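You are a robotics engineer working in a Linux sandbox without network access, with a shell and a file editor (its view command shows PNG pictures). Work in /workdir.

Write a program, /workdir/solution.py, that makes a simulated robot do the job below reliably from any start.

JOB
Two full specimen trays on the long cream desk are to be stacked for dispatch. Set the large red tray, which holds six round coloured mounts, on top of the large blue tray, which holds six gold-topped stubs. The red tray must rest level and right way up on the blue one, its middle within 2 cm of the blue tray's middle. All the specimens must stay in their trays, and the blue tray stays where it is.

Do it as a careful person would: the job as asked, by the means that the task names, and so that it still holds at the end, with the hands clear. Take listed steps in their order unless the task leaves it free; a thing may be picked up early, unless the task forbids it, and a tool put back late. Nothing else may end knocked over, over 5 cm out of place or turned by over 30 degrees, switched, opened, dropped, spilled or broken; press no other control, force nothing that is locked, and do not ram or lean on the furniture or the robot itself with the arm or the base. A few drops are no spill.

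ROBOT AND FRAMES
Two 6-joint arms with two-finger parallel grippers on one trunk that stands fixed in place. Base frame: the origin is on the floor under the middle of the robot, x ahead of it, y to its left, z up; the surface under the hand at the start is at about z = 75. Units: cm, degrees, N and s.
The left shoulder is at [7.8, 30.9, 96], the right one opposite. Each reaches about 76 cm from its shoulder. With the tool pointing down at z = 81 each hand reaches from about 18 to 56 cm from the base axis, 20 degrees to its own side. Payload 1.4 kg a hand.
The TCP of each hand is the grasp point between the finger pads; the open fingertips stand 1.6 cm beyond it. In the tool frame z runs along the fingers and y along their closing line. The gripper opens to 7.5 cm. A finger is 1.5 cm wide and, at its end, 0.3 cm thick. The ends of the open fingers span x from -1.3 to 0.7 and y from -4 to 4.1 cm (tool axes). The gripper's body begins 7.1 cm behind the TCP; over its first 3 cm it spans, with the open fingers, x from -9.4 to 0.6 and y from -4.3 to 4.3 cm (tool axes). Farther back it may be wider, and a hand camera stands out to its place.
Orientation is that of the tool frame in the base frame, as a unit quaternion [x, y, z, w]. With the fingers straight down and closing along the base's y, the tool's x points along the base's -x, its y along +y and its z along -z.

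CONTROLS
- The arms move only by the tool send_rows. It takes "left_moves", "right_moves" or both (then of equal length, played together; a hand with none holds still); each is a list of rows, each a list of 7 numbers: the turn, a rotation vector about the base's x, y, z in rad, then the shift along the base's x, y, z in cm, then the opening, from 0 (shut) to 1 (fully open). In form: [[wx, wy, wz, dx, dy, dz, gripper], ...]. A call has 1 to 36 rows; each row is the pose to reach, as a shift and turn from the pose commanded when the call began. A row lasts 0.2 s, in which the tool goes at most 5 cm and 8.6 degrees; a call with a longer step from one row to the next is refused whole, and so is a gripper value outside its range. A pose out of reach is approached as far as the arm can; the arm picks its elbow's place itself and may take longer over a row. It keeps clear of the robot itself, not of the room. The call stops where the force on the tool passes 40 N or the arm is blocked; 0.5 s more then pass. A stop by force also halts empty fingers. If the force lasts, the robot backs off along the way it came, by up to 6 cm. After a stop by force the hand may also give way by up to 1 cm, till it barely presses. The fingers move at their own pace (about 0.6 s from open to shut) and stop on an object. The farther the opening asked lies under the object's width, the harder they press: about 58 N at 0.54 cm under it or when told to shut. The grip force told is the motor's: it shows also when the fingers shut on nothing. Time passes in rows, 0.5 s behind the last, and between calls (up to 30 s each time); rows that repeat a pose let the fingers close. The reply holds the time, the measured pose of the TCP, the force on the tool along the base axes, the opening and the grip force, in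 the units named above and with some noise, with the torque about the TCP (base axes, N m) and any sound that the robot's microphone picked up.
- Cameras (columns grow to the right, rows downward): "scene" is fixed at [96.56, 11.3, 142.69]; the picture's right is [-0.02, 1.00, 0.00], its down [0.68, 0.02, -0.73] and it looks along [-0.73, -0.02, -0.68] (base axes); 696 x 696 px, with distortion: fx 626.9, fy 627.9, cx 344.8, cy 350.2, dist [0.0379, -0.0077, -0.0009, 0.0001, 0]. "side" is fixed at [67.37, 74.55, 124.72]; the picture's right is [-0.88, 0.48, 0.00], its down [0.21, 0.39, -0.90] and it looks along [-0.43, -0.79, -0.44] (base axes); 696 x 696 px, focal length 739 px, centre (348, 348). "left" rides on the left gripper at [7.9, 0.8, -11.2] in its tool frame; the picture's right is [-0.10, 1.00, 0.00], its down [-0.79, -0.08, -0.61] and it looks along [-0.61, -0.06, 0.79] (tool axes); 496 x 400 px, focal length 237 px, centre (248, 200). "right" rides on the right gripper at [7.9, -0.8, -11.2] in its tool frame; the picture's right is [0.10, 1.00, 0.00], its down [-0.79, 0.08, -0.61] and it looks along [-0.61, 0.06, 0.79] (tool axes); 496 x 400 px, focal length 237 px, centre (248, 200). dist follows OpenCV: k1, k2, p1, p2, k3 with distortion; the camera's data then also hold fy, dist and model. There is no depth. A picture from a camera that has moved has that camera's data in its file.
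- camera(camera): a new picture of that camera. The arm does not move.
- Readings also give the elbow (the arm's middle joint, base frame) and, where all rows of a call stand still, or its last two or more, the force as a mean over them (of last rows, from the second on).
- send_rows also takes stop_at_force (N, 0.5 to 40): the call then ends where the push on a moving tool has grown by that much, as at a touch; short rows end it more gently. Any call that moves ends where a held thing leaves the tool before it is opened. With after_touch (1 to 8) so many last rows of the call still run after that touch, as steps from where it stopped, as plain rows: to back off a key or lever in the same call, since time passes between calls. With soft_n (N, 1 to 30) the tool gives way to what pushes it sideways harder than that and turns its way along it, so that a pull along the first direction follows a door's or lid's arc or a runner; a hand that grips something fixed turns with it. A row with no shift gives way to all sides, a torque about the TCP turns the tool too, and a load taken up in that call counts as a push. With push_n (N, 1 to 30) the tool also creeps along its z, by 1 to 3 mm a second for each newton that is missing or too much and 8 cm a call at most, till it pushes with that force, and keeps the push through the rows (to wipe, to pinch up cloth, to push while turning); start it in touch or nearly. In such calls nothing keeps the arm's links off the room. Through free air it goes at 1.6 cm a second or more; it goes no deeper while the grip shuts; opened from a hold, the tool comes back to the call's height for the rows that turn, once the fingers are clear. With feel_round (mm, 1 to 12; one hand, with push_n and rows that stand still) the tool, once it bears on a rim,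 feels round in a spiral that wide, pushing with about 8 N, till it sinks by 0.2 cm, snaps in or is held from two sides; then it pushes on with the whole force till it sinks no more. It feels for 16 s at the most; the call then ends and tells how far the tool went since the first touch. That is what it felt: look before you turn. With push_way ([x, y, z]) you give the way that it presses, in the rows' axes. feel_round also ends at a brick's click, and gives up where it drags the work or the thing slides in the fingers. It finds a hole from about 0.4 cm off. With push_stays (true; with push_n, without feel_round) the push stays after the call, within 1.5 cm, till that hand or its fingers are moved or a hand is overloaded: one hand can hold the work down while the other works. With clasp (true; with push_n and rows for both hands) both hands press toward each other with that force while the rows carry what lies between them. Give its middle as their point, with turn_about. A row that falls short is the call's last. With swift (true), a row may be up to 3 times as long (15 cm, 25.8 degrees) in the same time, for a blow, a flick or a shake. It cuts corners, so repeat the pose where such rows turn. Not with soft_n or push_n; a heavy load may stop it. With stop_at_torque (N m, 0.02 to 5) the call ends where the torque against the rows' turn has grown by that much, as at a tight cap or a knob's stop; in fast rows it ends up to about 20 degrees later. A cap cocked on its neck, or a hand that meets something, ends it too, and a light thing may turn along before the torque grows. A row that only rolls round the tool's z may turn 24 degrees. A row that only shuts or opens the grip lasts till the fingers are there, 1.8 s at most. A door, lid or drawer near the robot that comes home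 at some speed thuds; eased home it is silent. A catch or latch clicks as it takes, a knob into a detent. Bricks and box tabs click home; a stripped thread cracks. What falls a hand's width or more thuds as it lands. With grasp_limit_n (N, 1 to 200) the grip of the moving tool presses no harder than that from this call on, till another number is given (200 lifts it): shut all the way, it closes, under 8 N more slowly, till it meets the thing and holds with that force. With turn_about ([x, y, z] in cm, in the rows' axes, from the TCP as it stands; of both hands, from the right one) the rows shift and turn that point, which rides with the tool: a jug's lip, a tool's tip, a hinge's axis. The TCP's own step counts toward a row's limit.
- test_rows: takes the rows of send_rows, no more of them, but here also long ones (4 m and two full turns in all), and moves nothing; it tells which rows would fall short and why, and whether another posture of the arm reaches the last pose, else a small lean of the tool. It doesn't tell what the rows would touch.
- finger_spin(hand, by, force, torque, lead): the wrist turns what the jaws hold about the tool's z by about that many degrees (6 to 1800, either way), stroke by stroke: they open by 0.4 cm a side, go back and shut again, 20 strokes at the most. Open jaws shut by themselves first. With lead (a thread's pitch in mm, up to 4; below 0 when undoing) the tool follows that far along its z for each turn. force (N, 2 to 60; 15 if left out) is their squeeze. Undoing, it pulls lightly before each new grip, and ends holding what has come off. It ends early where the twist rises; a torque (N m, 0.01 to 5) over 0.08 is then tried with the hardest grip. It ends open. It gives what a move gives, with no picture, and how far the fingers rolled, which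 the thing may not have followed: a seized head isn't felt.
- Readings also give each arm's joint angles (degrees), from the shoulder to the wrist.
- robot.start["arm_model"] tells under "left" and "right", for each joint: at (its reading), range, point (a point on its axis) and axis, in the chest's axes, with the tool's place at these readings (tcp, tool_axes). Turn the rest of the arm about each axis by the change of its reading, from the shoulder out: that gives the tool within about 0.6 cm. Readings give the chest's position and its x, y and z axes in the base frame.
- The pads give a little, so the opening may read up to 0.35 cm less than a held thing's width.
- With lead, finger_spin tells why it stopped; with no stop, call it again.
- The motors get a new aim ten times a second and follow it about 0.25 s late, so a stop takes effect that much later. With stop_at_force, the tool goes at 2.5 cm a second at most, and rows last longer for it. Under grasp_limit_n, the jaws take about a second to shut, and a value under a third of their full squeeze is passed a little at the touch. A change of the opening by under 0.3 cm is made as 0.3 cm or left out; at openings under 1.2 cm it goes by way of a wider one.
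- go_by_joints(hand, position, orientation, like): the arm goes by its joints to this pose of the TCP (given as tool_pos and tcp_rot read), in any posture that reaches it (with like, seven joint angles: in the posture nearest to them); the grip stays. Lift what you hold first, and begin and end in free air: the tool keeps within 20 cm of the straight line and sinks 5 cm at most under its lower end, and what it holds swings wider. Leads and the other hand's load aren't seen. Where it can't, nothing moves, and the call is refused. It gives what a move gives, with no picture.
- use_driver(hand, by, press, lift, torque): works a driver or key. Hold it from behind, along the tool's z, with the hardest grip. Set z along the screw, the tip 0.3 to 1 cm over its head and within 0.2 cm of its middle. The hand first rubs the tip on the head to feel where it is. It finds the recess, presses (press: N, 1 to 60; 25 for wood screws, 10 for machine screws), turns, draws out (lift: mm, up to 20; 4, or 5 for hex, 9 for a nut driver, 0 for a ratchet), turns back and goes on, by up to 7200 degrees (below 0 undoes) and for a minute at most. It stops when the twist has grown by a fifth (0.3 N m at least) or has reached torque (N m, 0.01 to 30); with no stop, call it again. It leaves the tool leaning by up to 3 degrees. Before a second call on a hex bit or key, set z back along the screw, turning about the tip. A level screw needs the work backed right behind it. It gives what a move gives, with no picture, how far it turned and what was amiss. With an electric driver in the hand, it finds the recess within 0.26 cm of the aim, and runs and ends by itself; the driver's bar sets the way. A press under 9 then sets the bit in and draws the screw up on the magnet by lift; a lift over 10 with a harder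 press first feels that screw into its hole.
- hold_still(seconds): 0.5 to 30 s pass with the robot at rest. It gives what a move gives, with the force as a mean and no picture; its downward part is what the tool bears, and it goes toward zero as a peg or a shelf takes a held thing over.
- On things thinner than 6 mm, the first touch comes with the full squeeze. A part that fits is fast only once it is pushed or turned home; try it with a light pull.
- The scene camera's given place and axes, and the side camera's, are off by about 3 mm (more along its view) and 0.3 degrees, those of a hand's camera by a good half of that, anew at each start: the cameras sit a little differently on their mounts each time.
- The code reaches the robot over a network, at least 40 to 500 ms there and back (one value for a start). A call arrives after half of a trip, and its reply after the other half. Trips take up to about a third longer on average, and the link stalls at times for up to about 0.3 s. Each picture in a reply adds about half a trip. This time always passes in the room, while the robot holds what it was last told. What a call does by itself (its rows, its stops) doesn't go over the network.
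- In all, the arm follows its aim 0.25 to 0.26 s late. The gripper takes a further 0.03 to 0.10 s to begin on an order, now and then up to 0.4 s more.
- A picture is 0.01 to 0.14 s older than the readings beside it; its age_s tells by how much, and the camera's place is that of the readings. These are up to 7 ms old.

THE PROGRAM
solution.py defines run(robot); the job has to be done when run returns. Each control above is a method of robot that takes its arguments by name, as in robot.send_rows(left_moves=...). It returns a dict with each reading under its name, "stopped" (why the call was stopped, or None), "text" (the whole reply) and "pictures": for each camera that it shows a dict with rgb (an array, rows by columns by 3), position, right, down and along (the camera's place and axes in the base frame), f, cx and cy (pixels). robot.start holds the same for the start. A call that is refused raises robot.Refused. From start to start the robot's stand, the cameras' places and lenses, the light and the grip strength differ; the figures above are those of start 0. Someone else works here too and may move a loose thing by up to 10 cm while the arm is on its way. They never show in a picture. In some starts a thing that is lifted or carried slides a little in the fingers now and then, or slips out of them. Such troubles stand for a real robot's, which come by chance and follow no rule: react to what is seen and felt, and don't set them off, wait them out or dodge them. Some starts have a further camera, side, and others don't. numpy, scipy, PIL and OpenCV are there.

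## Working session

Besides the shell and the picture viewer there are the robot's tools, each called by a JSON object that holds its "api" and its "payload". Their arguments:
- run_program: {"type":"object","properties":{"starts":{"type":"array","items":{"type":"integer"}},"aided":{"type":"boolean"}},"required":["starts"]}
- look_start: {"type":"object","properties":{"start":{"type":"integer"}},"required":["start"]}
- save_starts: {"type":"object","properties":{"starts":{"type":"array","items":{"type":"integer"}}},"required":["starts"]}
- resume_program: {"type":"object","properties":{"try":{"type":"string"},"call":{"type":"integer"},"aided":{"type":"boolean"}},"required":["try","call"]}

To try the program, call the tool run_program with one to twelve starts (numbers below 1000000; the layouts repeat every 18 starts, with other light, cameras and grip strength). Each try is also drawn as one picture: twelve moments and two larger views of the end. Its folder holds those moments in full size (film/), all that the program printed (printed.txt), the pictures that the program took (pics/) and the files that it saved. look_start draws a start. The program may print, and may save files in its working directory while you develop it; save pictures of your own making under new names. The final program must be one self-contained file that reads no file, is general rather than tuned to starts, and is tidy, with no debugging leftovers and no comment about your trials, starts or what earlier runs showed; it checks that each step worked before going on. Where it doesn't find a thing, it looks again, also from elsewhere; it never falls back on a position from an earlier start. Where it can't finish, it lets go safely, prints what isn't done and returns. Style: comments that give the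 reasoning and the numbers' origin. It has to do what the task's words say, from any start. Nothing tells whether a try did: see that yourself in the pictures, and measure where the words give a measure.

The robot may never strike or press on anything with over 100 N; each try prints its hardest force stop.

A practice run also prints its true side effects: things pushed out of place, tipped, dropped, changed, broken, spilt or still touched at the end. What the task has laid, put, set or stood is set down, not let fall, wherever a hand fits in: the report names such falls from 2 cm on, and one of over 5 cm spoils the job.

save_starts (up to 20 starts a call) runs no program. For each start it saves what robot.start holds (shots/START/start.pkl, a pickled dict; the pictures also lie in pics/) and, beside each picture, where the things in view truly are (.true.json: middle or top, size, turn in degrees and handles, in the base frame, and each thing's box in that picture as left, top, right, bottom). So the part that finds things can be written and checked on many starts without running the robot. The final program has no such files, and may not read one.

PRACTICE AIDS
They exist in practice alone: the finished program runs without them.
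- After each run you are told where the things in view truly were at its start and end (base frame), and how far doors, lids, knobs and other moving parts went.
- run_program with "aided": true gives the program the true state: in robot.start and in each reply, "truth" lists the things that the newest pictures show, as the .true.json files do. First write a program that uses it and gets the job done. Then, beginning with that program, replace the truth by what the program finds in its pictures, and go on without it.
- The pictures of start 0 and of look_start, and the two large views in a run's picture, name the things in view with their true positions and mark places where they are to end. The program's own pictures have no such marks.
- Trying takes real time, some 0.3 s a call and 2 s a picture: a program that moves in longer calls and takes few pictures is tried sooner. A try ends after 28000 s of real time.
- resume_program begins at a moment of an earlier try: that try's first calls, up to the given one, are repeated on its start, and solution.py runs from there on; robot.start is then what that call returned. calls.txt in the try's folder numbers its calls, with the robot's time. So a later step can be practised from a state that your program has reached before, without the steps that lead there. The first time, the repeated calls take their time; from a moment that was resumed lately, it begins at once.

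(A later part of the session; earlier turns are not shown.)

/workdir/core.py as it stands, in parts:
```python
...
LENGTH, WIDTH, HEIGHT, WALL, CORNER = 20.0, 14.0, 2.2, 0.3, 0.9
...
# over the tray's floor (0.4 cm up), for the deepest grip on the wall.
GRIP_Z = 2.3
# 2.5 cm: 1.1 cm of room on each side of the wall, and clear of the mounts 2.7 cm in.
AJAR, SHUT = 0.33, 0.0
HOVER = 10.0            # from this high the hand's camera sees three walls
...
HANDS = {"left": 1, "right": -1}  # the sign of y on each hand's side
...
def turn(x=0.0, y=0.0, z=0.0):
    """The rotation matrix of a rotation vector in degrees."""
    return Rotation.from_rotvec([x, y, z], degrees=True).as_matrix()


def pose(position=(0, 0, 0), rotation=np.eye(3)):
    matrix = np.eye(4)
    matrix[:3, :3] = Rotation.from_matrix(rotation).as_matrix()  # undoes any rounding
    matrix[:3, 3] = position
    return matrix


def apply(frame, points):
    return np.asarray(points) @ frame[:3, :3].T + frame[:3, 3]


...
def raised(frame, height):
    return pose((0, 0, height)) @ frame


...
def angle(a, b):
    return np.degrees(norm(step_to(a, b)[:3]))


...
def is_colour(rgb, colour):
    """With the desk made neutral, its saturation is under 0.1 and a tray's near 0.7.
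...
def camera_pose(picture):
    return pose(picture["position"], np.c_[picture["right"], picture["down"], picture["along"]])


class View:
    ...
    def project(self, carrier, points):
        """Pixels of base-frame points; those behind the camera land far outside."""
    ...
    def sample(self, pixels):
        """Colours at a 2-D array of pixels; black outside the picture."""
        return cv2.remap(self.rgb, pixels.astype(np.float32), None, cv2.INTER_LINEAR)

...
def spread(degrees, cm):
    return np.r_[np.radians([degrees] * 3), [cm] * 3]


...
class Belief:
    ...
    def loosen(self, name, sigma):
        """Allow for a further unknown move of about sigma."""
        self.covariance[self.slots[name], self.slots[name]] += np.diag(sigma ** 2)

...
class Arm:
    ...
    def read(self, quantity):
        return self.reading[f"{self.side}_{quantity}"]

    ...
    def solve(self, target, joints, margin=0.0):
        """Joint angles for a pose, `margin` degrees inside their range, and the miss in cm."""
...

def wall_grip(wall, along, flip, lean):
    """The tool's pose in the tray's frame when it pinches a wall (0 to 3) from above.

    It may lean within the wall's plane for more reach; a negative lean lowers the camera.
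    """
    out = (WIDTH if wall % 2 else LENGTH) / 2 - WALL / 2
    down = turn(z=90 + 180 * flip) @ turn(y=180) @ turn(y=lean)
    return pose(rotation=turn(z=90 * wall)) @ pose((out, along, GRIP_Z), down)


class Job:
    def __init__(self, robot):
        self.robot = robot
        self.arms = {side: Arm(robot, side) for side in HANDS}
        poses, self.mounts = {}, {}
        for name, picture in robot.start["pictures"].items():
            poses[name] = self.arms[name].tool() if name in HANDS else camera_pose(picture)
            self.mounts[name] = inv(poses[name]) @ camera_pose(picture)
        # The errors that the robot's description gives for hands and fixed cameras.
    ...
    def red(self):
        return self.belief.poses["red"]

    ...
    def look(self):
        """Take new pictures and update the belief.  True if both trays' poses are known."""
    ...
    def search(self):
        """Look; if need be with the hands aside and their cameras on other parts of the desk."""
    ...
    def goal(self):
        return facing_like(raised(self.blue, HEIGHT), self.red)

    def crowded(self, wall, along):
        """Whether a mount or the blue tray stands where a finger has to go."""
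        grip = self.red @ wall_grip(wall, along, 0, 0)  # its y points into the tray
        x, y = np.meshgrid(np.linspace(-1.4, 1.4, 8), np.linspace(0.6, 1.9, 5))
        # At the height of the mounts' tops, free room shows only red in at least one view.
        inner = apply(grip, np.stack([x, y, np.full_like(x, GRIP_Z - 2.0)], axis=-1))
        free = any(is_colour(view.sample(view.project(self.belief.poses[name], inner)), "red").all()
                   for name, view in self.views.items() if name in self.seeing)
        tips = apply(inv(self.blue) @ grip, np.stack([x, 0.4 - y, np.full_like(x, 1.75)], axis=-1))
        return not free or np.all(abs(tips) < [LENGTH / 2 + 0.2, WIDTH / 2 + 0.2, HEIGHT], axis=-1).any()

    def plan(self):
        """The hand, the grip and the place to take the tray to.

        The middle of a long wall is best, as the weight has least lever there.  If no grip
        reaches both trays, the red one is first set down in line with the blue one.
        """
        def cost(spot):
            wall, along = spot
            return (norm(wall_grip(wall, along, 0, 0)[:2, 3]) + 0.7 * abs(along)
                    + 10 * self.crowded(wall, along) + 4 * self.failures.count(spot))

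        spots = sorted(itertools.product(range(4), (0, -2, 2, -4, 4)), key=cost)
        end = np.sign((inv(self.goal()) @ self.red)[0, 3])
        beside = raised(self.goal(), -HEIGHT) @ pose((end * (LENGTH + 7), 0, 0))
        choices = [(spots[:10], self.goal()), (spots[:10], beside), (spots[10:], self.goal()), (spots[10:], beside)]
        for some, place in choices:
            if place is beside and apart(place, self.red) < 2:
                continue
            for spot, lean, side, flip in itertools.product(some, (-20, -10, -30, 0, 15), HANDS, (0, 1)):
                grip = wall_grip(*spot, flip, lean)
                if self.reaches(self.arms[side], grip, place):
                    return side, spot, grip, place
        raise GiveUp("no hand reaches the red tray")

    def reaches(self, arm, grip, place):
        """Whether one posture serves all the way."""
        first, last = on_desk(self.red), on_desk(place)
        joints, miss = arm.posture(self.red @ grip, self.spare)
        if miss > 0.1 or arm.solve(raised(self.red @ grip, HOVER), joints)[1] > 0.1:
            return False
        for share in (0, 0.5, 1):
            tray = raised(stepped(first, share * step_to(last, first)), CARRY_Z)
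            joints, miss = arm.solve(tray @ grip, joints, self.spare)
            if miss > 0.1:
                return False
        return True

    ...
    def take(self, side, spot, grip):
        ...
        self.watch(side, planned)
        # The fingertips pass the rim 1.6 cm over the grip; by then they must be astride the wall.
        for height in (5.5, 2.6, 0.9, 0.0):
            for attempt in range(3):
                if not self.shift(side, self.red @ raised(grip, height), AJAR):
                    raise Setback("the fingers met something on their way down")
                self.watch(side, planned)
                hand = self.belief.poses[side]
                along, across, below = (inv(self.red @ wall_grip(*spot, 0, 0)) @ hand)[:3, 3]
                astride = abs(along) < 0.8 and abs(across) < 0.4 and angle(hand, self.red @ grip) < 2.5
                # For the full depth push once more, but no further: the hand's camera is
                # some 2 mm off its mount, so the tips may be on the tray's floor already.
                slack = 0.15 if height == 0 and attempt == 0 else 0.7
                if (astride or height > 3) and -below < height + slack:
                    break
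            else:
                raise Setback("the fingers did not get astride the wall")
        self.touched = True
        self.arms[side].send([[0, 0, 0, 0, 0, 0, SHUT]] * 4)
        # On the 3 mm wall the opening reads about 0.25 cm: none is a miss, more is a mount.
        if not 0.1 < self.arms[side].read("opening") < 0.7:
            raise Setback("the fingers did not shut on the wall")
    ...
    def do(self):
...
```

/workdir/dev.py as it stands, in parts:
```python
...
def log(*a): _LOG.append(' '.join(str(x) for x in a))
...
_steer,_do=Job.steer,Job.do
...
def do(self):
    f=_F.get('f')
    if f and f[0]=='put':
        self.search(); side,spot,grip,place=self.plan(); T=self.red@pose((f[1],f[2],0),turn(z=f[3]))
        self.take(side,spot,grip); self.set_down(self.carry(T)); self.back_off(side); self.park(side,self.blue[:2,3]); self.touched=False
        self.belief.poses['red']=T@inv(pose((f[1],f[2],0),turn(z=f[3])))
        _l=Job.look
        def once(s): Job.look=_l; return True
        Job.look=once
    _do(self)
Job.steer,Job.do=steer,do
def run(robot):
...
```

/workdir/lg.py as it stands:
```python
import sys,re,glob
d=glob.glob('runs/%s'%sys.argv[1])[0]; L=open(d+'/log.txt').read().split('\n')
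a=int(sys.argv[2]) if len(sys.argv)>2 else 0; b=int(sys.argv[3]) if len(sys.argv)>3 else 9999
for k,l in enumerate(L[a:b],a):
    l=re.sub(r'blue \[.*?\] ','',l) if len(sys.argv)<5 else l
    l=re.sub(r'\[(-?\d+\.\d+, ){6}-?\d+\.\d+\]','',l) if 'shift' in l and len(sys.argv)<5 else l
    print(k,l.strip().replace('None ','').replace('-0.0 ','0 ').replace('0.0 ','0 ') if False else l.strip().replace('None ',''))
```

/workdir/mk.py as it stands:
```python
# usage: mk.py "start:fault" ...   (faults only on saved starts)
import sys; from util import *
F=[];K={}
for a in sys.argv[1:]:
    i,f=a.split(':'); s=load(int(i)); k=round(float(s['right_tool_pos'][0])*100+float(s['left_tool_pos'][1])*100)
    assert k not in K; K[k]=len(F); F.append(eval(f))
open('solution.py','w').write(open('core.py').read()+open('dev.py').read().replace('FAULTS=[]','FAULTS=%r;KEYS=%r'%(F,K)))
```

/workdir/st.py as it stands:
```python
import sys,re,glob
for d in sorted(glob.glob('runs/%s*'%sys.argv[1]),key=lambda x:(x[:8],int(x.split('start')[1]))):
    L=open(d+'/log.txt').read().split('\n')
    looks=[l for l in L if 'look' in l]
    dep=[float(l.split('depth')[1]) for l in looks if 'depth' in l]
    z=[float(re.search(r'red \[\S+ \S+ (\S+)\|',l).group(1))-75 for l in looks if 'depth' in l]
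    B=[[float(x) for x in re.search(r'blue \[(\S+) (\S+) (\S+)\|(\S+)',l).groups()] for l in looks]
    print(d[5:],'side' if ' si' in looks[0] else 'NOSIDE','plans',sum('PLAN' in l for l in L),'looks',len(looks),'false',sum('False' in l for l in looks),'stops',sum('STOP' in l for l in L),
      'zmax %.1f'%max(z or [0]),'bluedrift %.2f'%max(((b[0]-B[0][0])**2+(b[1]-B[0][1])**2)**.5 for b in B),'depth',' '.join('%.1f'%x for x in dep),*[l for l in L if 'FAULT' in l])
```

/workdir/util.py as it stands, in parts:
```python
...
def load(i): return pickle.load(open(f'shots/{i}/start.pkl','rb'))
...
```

{"api": "run_program", "payload": {"starts": [0,1,3,4,6,7], "aided": true}}

```text
start 0: the program ran to its end; ended at 108 s after 143 calls; force stops 0; side effects: none; picture: runs/009_start0/film.png
truly, at the start (base frame, cm): spare tray middle [58.0, 5.7, 76.1], turned -135.0 degrees; spare tray middle [34.6, -17.7, 76.1], turned -135.0 degrees; silicon specimen stub middle [32.9, -23.0, 76.0], turned -135.0 degrees; pollen specimen stub middle [29.3, -19.4, 75.9], turned -135.0 degrees; silicon specimen stub middle [36.4, -19.4, 76.0], turned -135.0 degrees; pollen specimen stub middle [32.9, -15.9, 75.9], turned -135.0 degrees; silicon specimen stub middle [40.0, -15.9, 76.0], turned -135.0 degrees; pollen specimen stub middle [36.4, -12.4, 75.9], turned -135.0 degrees; magnetised broken bolt middle [42.1, -37.1, 76.4], turned -135.0 degrees; magnetised worn gear middle [47.4, -33.2, 75.7], turned -115.0 degrees; three-well stub holder middle [55.2, -26.9, 75.8], turned -135.0 degrees; polished steel mount middle [47.4, -43.1, 75.9], turned -135.0 degrees; paint brush middle [38.8, -47.5, 75.4], turned -131.0 degrees; impact test piece middle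 [53.0, -38.9, 75.5], turned -120.0 degrees; lab beaker middle [26.2, -55.9, 79.7], turned -135.0 degrees; polished brass mount middle [56.2, 0.4, 76.3], turned -135.0 degrees
truly, at the end (base frame, cm): spare tray middle [34.6, -17.6, 78.3], turned -135.0 degrees; spare tray middle [34.6, -17.7, 76.1], turned -135.0 degrees; polished brass mount middle [32.7, -22.8, 78.5], turned -135.0 degrees; magnetised broken bolt middle [42.1, -37.1, 76.4], turned -135.0 degrees; polished steel mount middle [29.2, -19.3, 78.5], turned -135.0 degrees; paint brush middle [38.8, -47.5, 75.4], turned -131.0 degrees; polished steel mount middle [36.2, -19.3, 78.5], turned -135.0 degrees; magnetised worn gear middle [47.4, -33.2, 75.7], turned -115.0 degrees; polished brass mount middle [32.7, -15.7, 78.5], turned -135.0 degrees; lab beaker middle [26.2, -55.9, 79.7], turned -135.0 degrees; polished steel mount middle [47.4, -43.1, 75.9], turned -135.0 degrees; polished copper mount middle [39.7, -15.7, 78.5], turned -135.0 degrees; polished steel mount middle [36.2, -12.2, 78.5], turned -135.0 degrees; impact test piece middle [53.0, -38.9, 75.5], turned -120.0 degrees; ethanol bottle cap middle [36.1, -64.3, 87.2], turned -135.0 degrees; three-well stub holder middle [55.2, -26.9, 75.8], turned -135.0 degrees
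Beginning again, as the red tray has slipped out of the fingers.
Done: the red tray rests on the blue one, 0.08 cm off its middle and level to 0.2 degrees.

start 1: the program ran to its end; ended at 98 s after 137 calls; force stops 0; side effects: none; picture: runs/009_start1/film.png
truly, at the start (base frame, cm): spare tray middle [58.0, 12.7, 76.1], turned -135.0 degrees; spare tray middle [34.6, -10.6, 76.1], turned -135.0 degrees; silicon specimen stub middle [32.9, -15.9, 76.0], turned -135.0 degrees; silicon specimen stub middle [36.4, -12.4, 76.0], turned -135.0 degrees; pollen specimen stub middle [29.3, -12.4, 75.9], turned -135.0 degrees; pollen specimen stub middle [32.9, -8.8, 75.9], turned -135.0 degrees; silicon specimen stub middle [40.0, -8.8, 76.0], turned -135.0 degrees; pollen specimen stub middle [36.4, -5.3, 75.9], turned -135.0 degrees; magnetised broken bolt middle [42.1, -30.1, 76.4], turned -135.0 degrees; magnetised worn gear middle [47.4, -26.2, 75.7], turned -115.0 degrees; three-well stub holder middle [55.2, -19.8, 75.8], turned -135.0 degrees; polished steel mount middle [52.7, 11.0, 76.3], turned -135.0 degrees; polished steel mount middle [47.4, -36.1, 75.9], turned -135.0 degrees; polished brass mount middle [56.2, 14.5, 76.3], turned -135.0 degrees; impact test piece middle [53.0, -31.8, 75.5], turned -120.0 degrees; paint brush middle [38.8, -40.4, 75.4], turned -131.0 degrees
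truly, at the end (base frame, cm): spare tray middle [34.7, -10.5, 78.3], turned -135.0 degrees; spare tray middle [34.6, -10.6, 76.1], turned -135.0 degrees; polished brass mount middle [33.7, -14.8, 78.5], turned -135.0 degrees; magnetised broken bolt middle [42.1, -30.1, 76.4], turned -135.0 degrees; polished steel mount middle [30.2, -11.2, 78.5], turned -135.0 degrees; polished steel mount middle [37.0, -11.5, 78.5], turned -136.0 degrees; paint brush middle [38.8, -40.4, 75.4], turned -131.0 degrees; magnetised worn gear middle [47.4, -26.2, 75.7], turned -115.0 degrees; polished brass mount middle [33.5, -7.9, 78.5], turned -135.0 degrees; polished steel mount middle [47.4, -36.1, 75.9], turned -135.0 degrees; lab beaker middle [26.2, -48.8, 79.7], turned -135.0 degrees; polished copper mount middle [40.8, -7.8, 78.5], turned -136.0 degrees; polished steel mount middle [36.7, -4.7, 78.5], turned -134.0 degrees; impact test piece middle [53.0, -31.8, 75.5], turned -120.0 degrees; ethanol bottle cap middle [36.1, -57.3, 87.2], turned -135.0 degrees; three-well stub holder middle [55.2, -19.8, 75.8], turned -135.0 degrees
Beginning again, as the red tray has slipped out of the fingers.
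Done: the red tray rests on the blue one, 0.05 cm off its middle and level to 0.0 degrees.

start 3: the program ran to its end; ended at 178 s after 157 calls; force stops 0; side effects: none; picture: runs/009_start3/film.png
truly, at the start (base frame, cm): spare tray middle [58.0, 5.7, 76.1], turned -135.0 degrees; spare tray middle [34.6, -17.7, 76.1], turned -135.0 degrees; pollen specimen stub middle [32.9, -15.9, 75.9], turned -135.0 degrees; pollen specimen stub middle [29.3, -19.4, 75.9], turned -135.0 degrees; pollen specimen stub middle [36.4, -12.4, 75.9], turned -135.0 degrees; silicon specimen stub middle [36.4, -19.4, 76.0], turned -135.0 degrees; silicon specimen stub middle [32.9, -23.0, 76.0], turned -135.0 degrees; silicon specimen stub middle [40.0, -15.9, 76.0], turned -135.0 degrees; polished steel mount middle [52.7, 3.9, 76.3], turned -135.0 degrees; polished brass mount middle [56.2, 7.4, 76.3], turned -135.0 degrees; magnetised broken bolt middle [42.1, -37.1, 76.4], turned -135.0 degrees; polished brass mount middle [56.2, 0.4, 76.3], turned -135.0 degrees; magnetised worn gear middle [47.4, -33.2, 75.7], turned -115.0 degrees; polished steel mount middle [59.8, 11.0, 76.3], turned -135.0 degrees; polished steel mount middle [59.8, 3.9, 76.3], turned -135.0 degrees; three-well stub holder middle [55.2, -26.9, 75.8], turned -135.0 degrees
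truly, at the end (base frame, cm): spare tray middle [34.6, -17.7, 78.3], turned -134.0 degrees; spare tray middle [34.6, -17.7, 76.1], turned -135.0 degrees; polished brass mount middle [35.3, -20.1, 78.5], turned -134.0 degrees; magnetised broken bolt middle [42.1, -37.1, 76.4], turned -135.0 degrees; polished steel mount middle [31.6, -16.9, 78.5], turned -134.0 degrees; paint brush middle [38.8, -47.5, 75.4], turned -131.0 degrees; magnetised worn gear middle [47.4, -33.2, 75.7], turned -115.0 degrees; polished steel mount middle [38.9, -16.4, 78.5], turned -134.0 degrees; polished steel mount middle [47.4, -43.1, 75.9], turned -135.0 degrees; polished brass mount middle [35.1, -13.3, 78.5], turned -132.0 degrees; lab beaker middle [26.2, -55.9, 79.7], turned -135.0 degrees; polished copper mount middle [41.8, -13.5, 78.5], turned -133.0 degrees; polished steel mount middle [38.5, -10.1, 78.5], turned -141.0 degrees; ethanol bottle cap middle [36.1, -64.3, 87.2], turned -135.0 degrees; three-well stub holder middle [55.2, -26.9, 75.8], turned -135.0 degrees; ethanol bottle middle [36.1, -64.3, 81.4], turned -135.0 degrees
Beginning again, as the red tray has slipped out of the fingers.
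Done: the red tray rests on the blue one, 0.04 cm off its middle and level to 0.2 degrees.

start 4: the program ran to its end; ended at 147 s after 137 calls; force stops 0; side effects: none; picture: runs/009_start4/film.png
truly, at the start (base frame, cm): spare tray middle [58.0, 12.7, 76.1], turned -135.0 degrees; spare tray middle [34.6, -10.6, 76.1], turned -135.0 degrees; pollen specimen stub middle [32.9, -8.8, 75.9], turned -135.0 degrees; pollen specimen stub middle [29.3, -12.4, 75.9], turned -135.0 degrees; silicon specimen stub middle [36.4, -12.4, 76.0], turned -135.0 degrees; silicon specimen stub middle [32.9, -15.9, 76.0], turned -135.0 degrees; pollen specimen stub middle [36.4, -5.3, 75.9], turned -135.0 degrees; silicon specimen stub middle [40.0, -8.8, 76.0], turned -135.0 degrees; polished steel mount middle [52.7, 11.0, 76.3], turned -135.0 degrees; polished brass mount middle [56.2, 14.5, 76.3], turned -135.0 degrees; polished brass mount middle [56.2, 7.4, 76.3], turned -135.0 degrees; magnetised broken bolt middle [42.1, -30.1, 76.4], turned -135.0 degrees; magnetised worn gear middle [47.4, -26.2, 75.7], turned -115.0 degrees; polished steel mount middle [59.8, 18.0, 76.3], turned -135.0 degrees; polished steel mount middle [59.8, 11.0, 76.3], turned -135.0 degrees; three-well stub holder middle [55.2, -19.8, 75.8], turned -135.0 degrees
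truly, at the end (base frame, cm): spare tray middle [34.7, -10.7, 78.3], turned -135.0 degrees; spare tray middle [34.6, -10.6, 76.1], turned -135.0 degrees; polished brass mount middle [32.7, -15.8, 78.5], turned -135.0 degrees; magnetised broken bolt middle [42.1, -30.1, 76.4], turned -135.0 degrees; polished steel mount middle [29.2, -12.3, 78.5], turned -135.0 degrees; polished steel mount middle [36.2, -12.2, 78.5], turned -135.0 degrees; paint brush middle [38.8, -40.4, 75.4], turned -131.0 degrees; magnetised worn gear middle [47.4, -26.2, 75.7], turned -115.0 degrees; polished brass mount middle [32.7, -8.7, 78.5], turned -134.0 degrees; polished steel mount middle [47.4, -36.1, 75.9], turned -135.0 degrees; lab beaker middle [26.2, -48.8, 79.7], turned -135.0 degrees; polished copper mount middle [39.7, -8.7, 78.5], turned -135.0 degrees; polished steel mount middle [36.1, -5.1, 78.5], turned -135.0 degrees; impact test piece middle [53.0, -31.8, 75.5], turned -120.0 degrees; ethanol bottle cap middle [36.1, -57.3, 87.2], turned -135.0 degrees; three-well stub holder middle [55.2, -19.8, 75.8], turned -135.0 degrees
Beginning again, as the red tray has slipped out of the fingers.
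Done: the red tray rests on the blue one, 0.10 cm off its middle and level to 0.1 degrees.

start 6: the program ran to its end; ended at 97 s after 121 calls; force stops 0; side effects: none; picture: runs/009_start6/film.png
truly, at the start (base frame, cm): spare tray middle [58.0, 5.7, 76.1], turned -135.0 degrees; spare tray middle [34.6, -17.7, 76.1], turned -135.0 degrees; polished steel mount middle [52.7, 3.9, 76.3], turned -135.0 degrees; polished brass mount middle [56.2, 7.4, 76.3], turned -135.0 degrees; pollen specimen stub middle [29.3, -19.4, 75.9], turned -135.0 degrees; pollen specimen stub middle [32.9, -15.9, 75.9], turned -135.0 degrees; silicon specimen stub middle [32.9, -23.0, 76.0], turned -135.0 degrees; silicon specimen stub middle [36.4, -19.4, 76.0], turned -135.0 degrees; pollen specimen stub middle [36.4, -12.4, 75.9], turned -135.0 degrees; polished brass mount middle [56.2, 0.4, 76.3], turned -135.0 degrees; polished steel mount middle [59.8, 11.0, 76.3], turned -135.0 degrees; silicon specimen stub middle [40.0, -15.9, 76.0], turned -135.0 degrees; polished steel mount middle [59.8, 3.9, 76.3], turned -135.0 degrees; polished copper mount middle [63.3, 7.4, 76.3], turned -135.0 degrees; magnetised broken bolt middle [42.1, -37.1, 76.4], turned -135.0 degrees; magnetised worn gear middle [47.4, -33.2, 75.7], turned -115.0 degrees
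truly, at the end (base frame, cm): spare tray middle [34.4, -17.8, 78.3], turned -135.0 degrees; spare tray middle [34.5, -17.8, 76.1], turned -135.0 degrees; magnetised broken bolt middle [42.1, -37.1, 76.4], turned -135.0 degrees; silicon specimen stub middle [32.8, -23.1, 76.0], turned -135.0 degrees; paint brush middle [38.8, -47.5, 75.4], turned -131.0 degrees; pollen specimen stub middle [29.2, -19.6, 75.9], turned -135.0 degrees; silicon specimen stub middle [36.3, -19.6, 76.0], turned -135.0 degrees; magnetised worn gear middle [47.4, -33.2, 75.7], turned -115.0 degrees; lab beaker middle [26.2, -55.9, 79.7], turned -135.0 degrees; polished steel mount middle [34.4, -14.9, 78.5], turned -141.0 degrees; polished steel mount middle [47.4, -43.1, 75.9], turned -135.0 degrees; pollen specimen stub middle [32.8, -16.1, 75.9], turned -135.0 degrees; polished brass mount middle [41.0, -16.3, 78.5], turned -148.0 degrees; silicon specimen stub middle [39.8, -16.0, 76.0], turned -135.0 degrees; polished brass mount middle [36.7, -12.5, 78.5], turned -133.0 degrees; polished copper mount middle [43.9, -15.6, 78.5], turned 102.0 degrees
Beginning again, as the red tray has slipped out of the fingers.
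Done: the red tray rests on the blue one, 0.13 cm off its middle and level to 0.3 degrees.

start 7: the program ran to its end; ended at 159 s after 152 calls; force stops 0; side effects: none; picture: runs/009_start7/film.png
truly, at the start (base frame, cm): spare tray middle [58.0, 12.7, 76.1], turned -135.0 degrees; spare tray middle [34.6, -10.6, 76.1], turned -135.0 degrees; silicon specimen stub middle [32.9, -15.9, 76.0], turned -135.0 degrees; pollen specimen stub middle [29.3, -12.4, 75.9], turned -135.0 degrees; polished steel mount middle [52.7, 11.0, 76.3], turned -135.0 degrees; silicon specimen stub middle [36.4, -12.4, 76.0], turned -135.0 degrees; pollen specimen stub middle [32.9, -8.8, 75.9], turned -135.0 degrees; silicon specimen stub middle [40.0, -8.8, 76.0], turned -135.0 degrees; pollen specimen stub middle [36.4, -5.3, 75.9], turned -135.0 degrees; polished brass mount middle [56.2, 14.5, 76.3], turned -135.0 degrees; polished brass mount middle [56.2, 7.4, 76.3], turned -135.0 degrees; polished steel mount middle [59.8, 18.0, 76.3], turned -135.0 degrees; polished steel mount middle [59.8, 11.0, 76.3], turned -135.0 degrees; magnetised broken bolt middle [42.1, -30.1, 76.4], turned -135.0 degrees; magnetised worn gear middle [47.4, -26.2, 75.7], turned -115.0 degrees; polished copper mount middle [63.3, 14.5, 76.3], turned -135.0 degrees
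truly, at the end (base frame, cm): spare tray middle [34.8, -10.6, 78.3], turned -135.0 degrees; spare tray middle [34.7, -10.6, 76.1], turned -135.0 degrees; polished brass mount middle [33.0, -15.9, 78.5], turned -136.0 degrees; magnetised broken bolt middle [42.1, -30.1, 76.4], turned -135.0 degrees; polished steel mount middle [29.5, -12.4, 78.5], turned -135.0 degrees; polished steel mount middle [36.6, -12.4, 78.5], turned -135.0 degrees; paint brush middle [38.8, -40.4, 75.4], turned -131.0 degrees; polished brass mount middle [33.0, -8.9, 78.5], turned -135.0 degrees; magnetised worn gear middle [47.4, -26.2, 75.7], turned -115.0 degrees; polished steel mount middle [47.4, -36.1, 75.9], turned -135.0 degrees; lab beaker middle [26.2, -48.8, 79.7], turned -135.0 degrees; polished copper mount middle [40.1, -8.9, 78.5], turned -136.0 degrees; polished steel mount middle [36.6, -5.4, 78.5], turned -135.0 degrees; impact test piece middle [53.0, -31.8, 75.5], turned -120.0 degrees; ethanol bottle cap middle [36.1, -57.3, 87.2], turned -135.0 degrees; three-well stub holder middle [55.2, -19.8, 75.8], turned -135.0 degrees
Beginning again, as the red tray has slipped out of the fingers.
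Done: the red tray rests on the blue one, 0.10 cm off its middle and level to 0.2 degrees.
```

View /workdir/runs/009_start6/film.png

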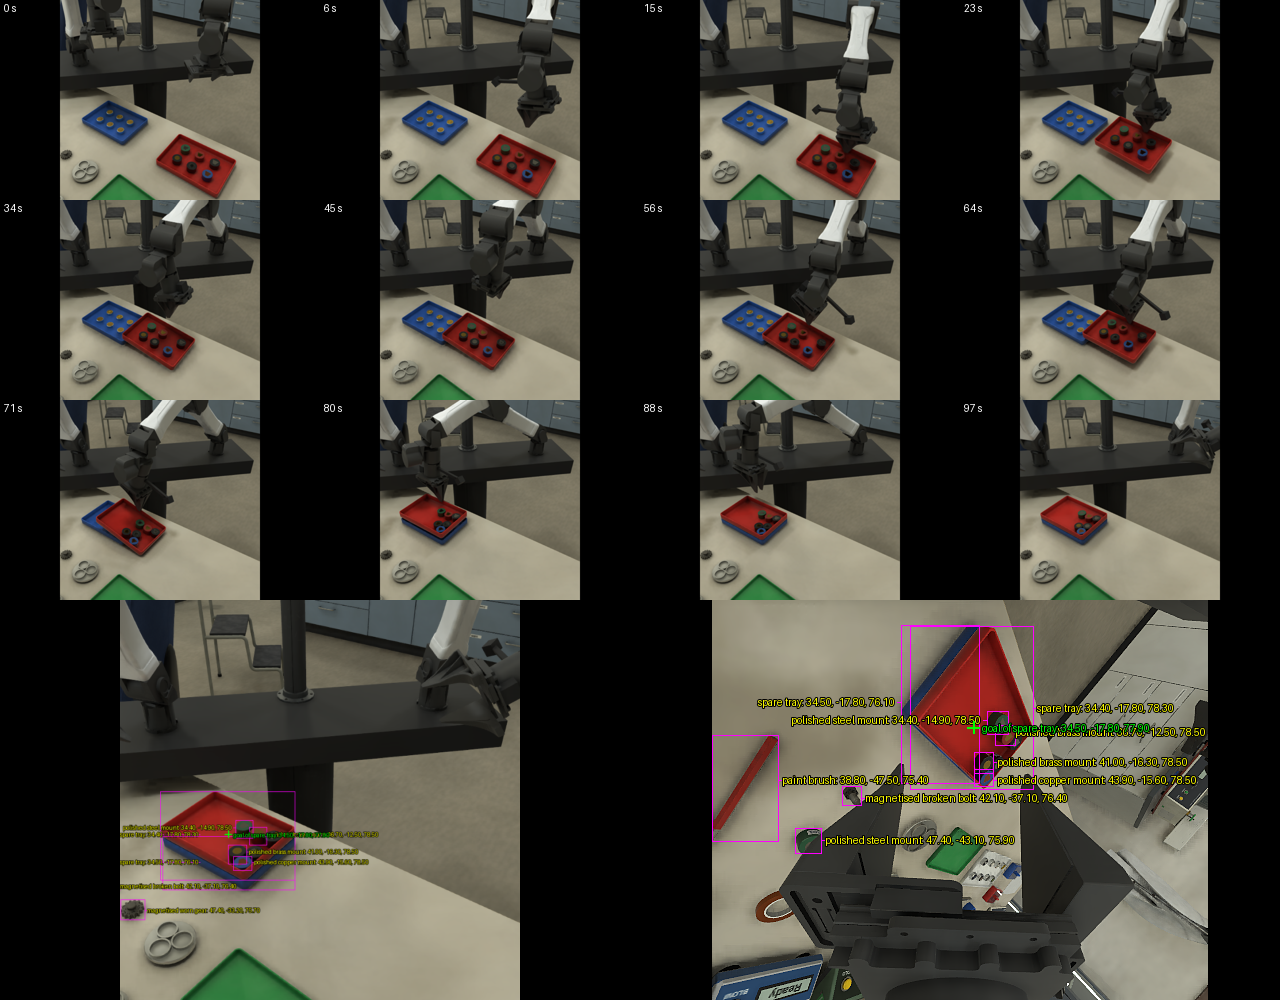

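```bash
cd /workdir && python3 st.py 009; for i in 1 3 4 6 7; do echo == $i; python3 lg.py 009_start$i | grep -B1 PLAN | tail -2 | cut -c1-170; done; python3 lg.py 009_start6 38 62 | grep look | cut -c1-170
```

```text
009_start0 side plans 2 looks 26 false 0 stops 0 zmax 3.9 bluedrift 0.14 depth 1.8 1.9 1.9 1.9 1.9 1.8 1.8 1.8 1.1 1.1 1.1 1.1 FAULT ('drop', 23, 0, 0)
009_start1 side plans 2 looks 25 false 0 stops 0 zmax 3.7 bluedrift 0.21 depth 1.9 2.0 2.0 2.0 2.1 1.7 1.9 1.8 1.7 1.8 1.7 FAULT ('drop', 16, 0.3, 1)
009_start3 side plans 2 looks 29 false 0 stops 0 zmax 3.9 bluedrift 0.10 depth 1.6 1.6 1.6 1.6 1.6 1.6 1.8 1.8 0.6 0.6 0.6 0.6 0.6 0.6 FAULT ('drop', 12, -0.6, 0)
009_start4 side plans 2 looks 25 false 0 stops 0 zmax 3.6 bluedrift 0.17 depth 1.5 1.5 1.5 1.6 1.6 1.6 1.6 1.5 1.6 1.6 1.6 FAULT ('drop', 3, 1, 0)
009_start6 NOSIDE plans 2 looks 27 false 0 stops 0 zmax 3.5 bluedrift 0.17 depth 1.8 1.8 1.9 1.8 1.7 1.8 1.9 1.0 1.0 1.0 0.9 0.9 0.9 FAULT ('drop', 19, 0, 0, 'noside')
009_start7 side plans 2 looks 28 false 0 stops 0 zmax 3.6 bluedrift 0.11 depth 1.6 1.6 1.7 1.7 1.7 1.6 1.7 1.7 1.7 1.7 1.6 1.7 1.6 1.6 FAULT ('drop', 0.8, -0.8, 2)
== 1
27 look True red [45.49 0.55 76.38|45.9 8.2 -0.1] rel [15.97 0.30 -0.82|0.7 8.2 -0.0] sc91/1 ri136/6 le104/0 si96/5 | sc113/0 ri108/0 le0/0 si86/2
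28 PLAN left (1, 0) [0.00 6.85 2.30|-0.0 20.0 180.0] [34.44 -10.97 77.20|45.1 -0.0 -0.0]
== 3
29 look True red [43.55 -9.29 76.89|44.8 10.8 -0.2] rel [12.05 -0.57 -0.35|0.1 10.9 -0.2] sc83/2 ri136/3 le107/0 si84/21 | sc90/0 ri102/1 le7/0 si90/13
30 PLAN left (1, 0) [0.00 6.85 2.30|-0.0 20.0 180.0] [34.59 -17.36 77.22|44.7 -0.1 -0.0]
== 4
31 look True red [35.45 -8.16 77.18|44.4 -0.1 -0.3] rel [2.88 1.14 -0.00|-0.6 -0.1 -0.3] sc70/0 ri113/7 le96/1 si96/0 | sc83/1 ri92/3 le0/7 si20/0
32 PLAN left (1, 0) [0.00 6.85 2.30|-0.0 20.0 180.0] [34.23 -11.00 77.19|45.0 -0.0 0.0]
== 6
26 look True red [47.16 -3.89 76.20|45.6 7.2 -0.4] rel [18.91 0.73 -0.99|0.4 7.1 -0.4] sc86/1 ri142/0 le109/0 | sc123/2 ri121/0 le0/0
27 PLAN left (1, 0) [0.00 6.85 2.30|-0.0 20.0 180.0] [34.34 -17.82 77.19|45.2 0.0 0.0]
== 7
29 look True red [34.84 -10.26 77.20|47.2 -0.1 -0.1] rel [0.84 -0.08 0.01|2.0 -0.1 -0.0] sc100/0 ri129/1 le90/0 si115/2 | sc35/0 ri40/0 le0/0 si58/2
30 PLAN left (1, 0) [0.00 6.85 2.30|-0.0 20.0 180.0] [34.19 -10.81 77.20|45.2 0.0 -0.0]
38 look True red [47.13 -3.92 76.18|45.5 7.0 -0.2] rel [18.91 0.75 -1.00|0.3 7.0 -0.2] sc81/0 ri126/1 le82/0 | sc123/0 ri116/0 le30/0
40 look True red [47.13 -3.92 76.18|45.4 7.0 -0.3] rel [18.91 0.75 -1.00|0.3 7.0 -0.3] sc77/0 ri116/0 le79/0 | sc124/0 ri117/0 le41/0
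42 look True red [46.70 -3.55 77.77|45.5 -0.2 1.6] rel [18.88 1.32 0.59|0.4 -0.2 1.6] sc72/0 ri114/0 le61/1 | sc125/1 ri122/0 le39/0 depth 1.73
44 look True red [46.72 -3.66 78.55|45.7 -0.4 0.3] rel [18.80 1.22 1.37|0.6 -0.5 0.2] sc72/0 ri92/2 le61/1 | sc121/0 ri134/0 le33/0 depth 1.81
46 look True red [42.53 -8.33 78.25|45.3 -0.1 0.5] rel [12.54 0.90 1.06|0.2 -0.1 0.5] sc70/0 ri111/9 le60/1 | sc107/0 ri104/1 le22/0 depth 1.87
48 look True red [40.10 -12.35 77.66|45.1 13.6 -0.5] rel [8.16 -0.25 0.47|-0.4 13.6 -0.5] sc84/0 ri124/2 le50/3 | sc89/6 ri84/0 le0/0 depth 0.96
50 look True red [38.89 -12.63 77.70|44.7 2.6 2.1] rel [7.12 0.41 0.51|-0.8 2.6 2.0] sc87/0 ri109/0 le51/1 | sc90/4 ri71/0 le23/0 depth 0.98
52 look True red [38.76 -12.69 77.94|44.4 0.2 0.4] rel [6.99 0.46 0.75|-1.1 0.1 0.4] sc73/0 ri107/0 le45/1 | sc90/8 ri77/0 le24/0 depth 0.99
54 look True red [34.33 -18.08 78.33|45.4 -0.4 0.7] rel [0.05 -0.15 1.14|-0.1 -0.4 0.6] sc59/10 ri87/1 le44/1 | sc75/1 ri39/7 le0/0 depth 0.94
56 look True red [34.08 -17.93 77.48|45.6 -0.3 0.1] rel [-0.03 0.14 0.29|0.1 -0.3 0.1] sc81/1 ri121/0 le44/1 | sc77/0 ri37/6 le0/0 depth 0.91
58 look True red [34.12 -17.96 77.18|45.5 0.2 0.1] rel [-0.04 0.09 -0.02|0.0 0.2 0.1] sc116/0 ri112/0 le44/0 | sc79/0 ri37/5 le0/0 depth 0.92
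60 look True red [34.10 -17.94 77.17|45.5 0.3 0.2] rel [-0.05 0.12 -0.03|0.0 0.2 0.2] sc136/0 ri116/0 le72/0 | sc77/0 ri40/3 le0/0
```

```bash
cd /workdir && cat > sl.py <<'E'
import sys,re,glob
for d in sorted(glob.glob('runs/%s*'%sys.argv[1]),key=lambda x:(x[:8],int(x.split('start')[1]))):
    L=open(d+'/log.txt').read().split('\n'); prev=None; plan=''
    for k,l in enumerate(L):
        if 'PLAN' in l: plan=l[5:55]; prev=None
        if 'depth' in l:
            dep=float(l.split('depth')[1])
            if prev and abs(dep-prev)>0.18: print(d[5:],k,plan,'%.2f->%.2f'%(prev,dep),re.search(r'rel \[.*?\]',l).group(0),re.search(r'\] (-?\d\.\d+) \[',L[k-1]).group(1))
            prev=dep
E
python3 sl.py '00[89]'
```

```text
008_start2 20 left (1, 0) [0.00 6.85 2.30|180.0 20.0 -180.0] [30 1.46->1.12 rel [16.44 0.24 0.74|-0.5 -2.7 0.4] 0.22
008_start2 51 left (1, 0) [0.00 6.85 2.30|-0.0 20.0 180.0] [30.5 1.51->1.15 rel [-0.04 -0.13 -0.01|0.2 0.1 0.0] 0.22
008_start5 23 left (1, 0) [0.00 6.85 2.30|180.0 20.0 -180.0] [30 1.53->0.96 rel [9.38 0.21 0.69|-0.2 -3.5 0.4] 0.24
008_start14 18 left (1, 0) [0.00 6.85 2.30|180.0 20.0 -180.0] [34 1.65->0.96 rel [24.96 0.65 0.68|-0.2 -2.7 0.6] 0.23
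008_start17 18 left (1, 0) [0.00 6.85 2.30|180.0 20.0 -180.0] [30 1.71->1.22 rel [24.99 0.50 0.89|-0.3 -2.8 0.5] 0.23
008_start18 107 left (2, 0) [-9.85 0.00 2.30|90.0 30.0 -180.0] [34 1.53->1.26 rel [24.63 0.28 1.21|0.7 0.2 -0.2] 0.25
009_start0 50 left (1, 0) [0.00 6.85 2.30|-0.0 20.0 180.0] [34.6 1.78->1.08 rel [-0.31 -0.13 1.10|-0.1 0.5 -0.4] 0.24
009_start1 45 left (1, 0) [0.00 6.85 2.30|-0.0 20.0 180.0] [34.4 1.69->1.87 rel [8.36 0.44 0.86|0.3 -0.6 0.7] 0.22
009_start3 51 left (1, 0) [0.00 6.85 2.30|-0.0 20.0 180.0] [34.5 1.80->0.63 rel [6.46 -0.22 0.03|0.0 0.2 0.2] 0.19
009_start6 48 left (1, 0) [0.00 6.85 2.30|-0.0 20.0 180.0] [34.3 1.87->0.96 rel [8.16 -0.25 0.47|-0.4 13.6 -0.5] 0.23
```

```bash
cd /workdir && python3 - <<'E'
s=open('core.py').read()
a=s.index("def wall_grip("); b=s.index("class Job:")
s=s[:a]+'''def wall_spot(wall, along):
    """A frame on the rim of a wall (0 to 3), with x along the wall and y into the tray."""
    out = (WIDTH if wall % 2 else LENGTH) / 2 - WALL / 2
    return pose(rotation=turn(z=90 * wall)) @ pose((out, along, HEIGHT), turn(z=90))


def wall_grip(spot, flip, lean):
    """The tool's pose in the tray's frame when it pinches a spot from above.

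    It may lean within the wall's plane for more reach; a negative lean lowers the camera.
    The middle of the pads goes on the spot, so that a tray that slides does not also swing.
    """
    down = turn(z=180 * flip) @ turn(y=180 + lean)
    return wall_spot(*spot) @ pose((-down[0] @ PADS, 0, GRIP_Z - HEIGHT), down)


'''+s[b:]
s=s.replace('''GRIP_Z = 2.3
''','''GRIP_Z = 2.3
PADS = (-0.3, 0, 0.9)   # the middle of the finger ends that then lie on the wall (tool axes)
''')
a=s.index("    def crowded(self"); b=s.index("    def plan(self):")
s=s[:a]+'''    def crowded(self, spot):
        """Whether a mount or the blue tray stands where a finger has to go."""
        rim = self.red @ wall_spot(*spot)
        x, y = np.meshgrid(np.linspace(-1.4, 1.4, 8), np.linspace(0.6, 1.9, 5))
        # The mounts' tops are level with the rim: there, free room shows all red in some view.
        inner = apply(rim, np.stack([x, y, 0 * x], axis=-1))
        free = any(is_colour(view.sample(view.project(self.belief.poses[name], inner)), "red").all()
                   for name, view in self.views.items() if name in self.seeing)
        tips = apply(inv(self.blue) @ rim, np.stack([x, 0.4 - y, 0 * x - 1.65], axis=-1))
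        return not free or np.all(abs(tips) < [LENGTH / 2 + 0.2, WIDTH / 2 + 0.2, HEIGHT], axis=-1).any()

'''+s[b:]
s=s.replace('''            wall, along = spot
            return (norm(wall_grip(wall, along, 0, 0)[:2, 3]) + 0.7 * abs(along)
                    + 10 * self.crowded(wall, along) + 4 * self.failures.count(spot))''','''            return (norm(wall_spot(*spot)[:2, 3]) + 0.7 * abs(spot[1])
                    + 10 * self.crowded(spot) + 4 * self.failures.count(spot))''')
s=s.replace("grip = wall_grip(*spot, flip, lean)","grip = wall_grip(spot, flip, lean)")
s=s.replace('''        if miss > 0.1 or arm.solve(raised(self.red @ grip, HOVER), joints)[1] > 0.1:''','''        # For the first look from above, a pose 3 cm or 9 degrees off will do.
        if miss > 0.1 or arm.solve(raised(self.red @ grip, HOVER), joints, 3)[1] > 3:''')
s=s.replace('''                along, across, below = (inv(self.red @ wall_grip(*spot, 0, 0)) @ hand)[:3, 3]
''','''                along, across, over = (inv(wall_spot(*spot))[:3, :3] @ ((inv(self.red) @ hand) - grip)[:3, 3])
''').replace("and -below < height + slack","and over < height + slack")
s=s.replace("along, across, over = (inv(wall_spot(*spot))[:3, :3] @ ((inv(self.red) @ hand) - grip)[:3, 3])","along, across, over = (inv(wall_spot(*spot)) @ (inv(self.red) @ hand - grip))[:3, 3]")
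open('core.py','w').write(s)
E
cat > t5.py <<'E'
from core import *; from util import *
import glob,json,sys,time
from PIL import Image
import core_v1
class R:
    def __init__(s,st): s.start=st
    def camera(s,camera): return s.start
print((wall_grip((1,0),0,-20)).round(2), core_v1.wall_grip(1,0,0,-20).round(2),sep='\n')
st=dict(load(6)); P={}
for c in ('scene','right'):
    f=sorted(glob.glob('runs/009_start6/pics/*_%s.png'%c))[-1]; p=dict(st['pictures'][c]); p['rgb']=np.array(Image.open(f).convert('RGB'))
    if c=='right':
        js=json.load(open(f[:-4]+'.json')); 
        for k in('position','right','down','along'): p[k]=js[k]
    P[c]=p
j=Job(R(st)); j.look(); j.touched=True
j.belief.poses['right']=camera_pose(P['right'])@inv(j.mounts['right']); j.belief.loosen('right',spread(3,1)); j.robot.start=dict(st,pictures=P); j.mounts={k:j.mounts[k] for k in P}
print(j.look(),j.seeing,(inv(j.goal())@j.red)[:3,3].round(2),j.red[:3,0].round(2))
for w in range(4): print(w,[int(j.crowded((w,a))) for a in (-4,-2,0,2,4)],[wall_spot(w,a)[:2,3].round(0).tolist() for a in (-4,4)])
print(j.plan()[:2])
rng=np.random.default_rng(0)
from collections import Counter
for i in (0,1,2):
    j=Job(R(load(i))); j.look(); red=j.red; j.crowded=lambda spot:False; C=Counter(); tm=0
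    for k in range(14):
        a=rng.uniform(0,6.28); r=rng.uniform(5,10)
        T=pose((r*np.cos(a),r*np.sin(a),0))@red@pose(rotation=turn(z=rng.uniform(-20,20))); j.belief.poses['red']=T; t=time.time()
        try: p=j.plan(); C[(p[0],p[1],round(np.degrees(np.arccos(-p[2][2,2]))),'stack' if p[3][2,3]>76 else 'stage')]+=1
        except GiveUp: C[('none',*(T[:2,3].round(0)))]+=1
        tm=max(tm,time.time()-t)
    print(i,dict(C),round(tm,1))
E
python3 t5.py
```

```text
[[ 0.94 -0.   -0.34  0.59]
 [-0.   -1.    0.    6.85]
 [-0.34  0.   -0.94  2.3 ]
 [ 0.    0.    0.    1.  ]]
[[ 0.94 -0.   -0.34  0.  ]
 [-0.   -1.    0.    6.85]
 [-0.34  0.   -0.94  2.3 ]
 [ 0.    0.    0.    1.  ]]
True {'right', 'scene'} [-0.04  0.13 -0.05] [ 0.7   0.71 -0.  ]
0 [1, 1, 1, 1, 1] [[10.0, -4.0], [10.0, 4.0]]
1 [0, 0, 0, 0, 0] [[4.0, 7.0], [-4.0, 7.0]]
2 [0, 0, 0, 0, 0] [[-10.0, 4.0], [-10.0, -4.0]]
3 [0, 0, 0, 0, 1] [[-4.0, -7.0], [4.0, -7.0]]
('left', (1, 0))
0 {('left', (1, 0), 20, 'stack'): 9, ('left', (2, -4), 30, 'stack'): 2, ('left', (2, -2), 30, 'stack'): 1, ('right', (1, 0), 30, 'stack'): 1, ('left', (1, -2), 15, 'stack'): 1} 13.7
1 {('left', (1, 0), 20, 'stack'): 12, ('left', (1, 0), 30, 'stack'): 1, ('left', (1, 2), 15, 'stack'): 1} 1.8
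2 {('left', (1, 0), 20, 'stack'): 14} 0.0
```

```bash
cd /workdir && python3 - <<'E'
s=open('core.py').read()
s=s.replace('''            for spot, lean, side, flip in itertools.product(some, (-20, -10, -30, 0, 15), HANDS, (0, 1)):
                grip = wall_grip(spot, flip, lean)
                if self.reaches(self.arms[side], grip, place):
                    return side, spot, grip, place
''','''            for spot, lean, side in itertools.product(some, (-20, -10, -30, 0, 15), HANDS):
                grips = [wall_grip(spot, flip, lean) for flip in (0, 1)]
                for grip in sorted(grips, key=lambda g: angle(self.red @ g, self.belief.poses[side])):
                    if self.reaches(self.arms[side], grip, place):
                        return side, spot, grip, place
''')
open('core.py','w').write(s)
d=open('dev.py').read()
d=d.replace('''    _do(self)
Job.steer''','''    if f and f[0]=='force':
        _r=Job.reaches
        def reaches(s,arm,grip,place):
            if not s.touched and (arm.side!=f[1] or norm((grip@np.r_[PADS,1])[:2]-wall_spot(*f[2])[:2,3])>.1 or (len(f)>3 and (place[2,3]>76)!=(f[3]=='stack'))): return False
            return _r(s,arm,grip,place)
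        Job.reaches=reaches
    _do(self)
Job.steer''')
open('dev.py','w').write(d)
E
python3 mk.py "0:('force','right',(1,0))" "3:('force','left',(2,-4))" "1:('put',-7,-2,12)" "2:('put',6,-1,-15,'noside')" "4:('force','left',(1,0),'stage')" "9:('drop',0.7,0.7,0)" && python3 -c "import solution"
```

```text
(no output)
```

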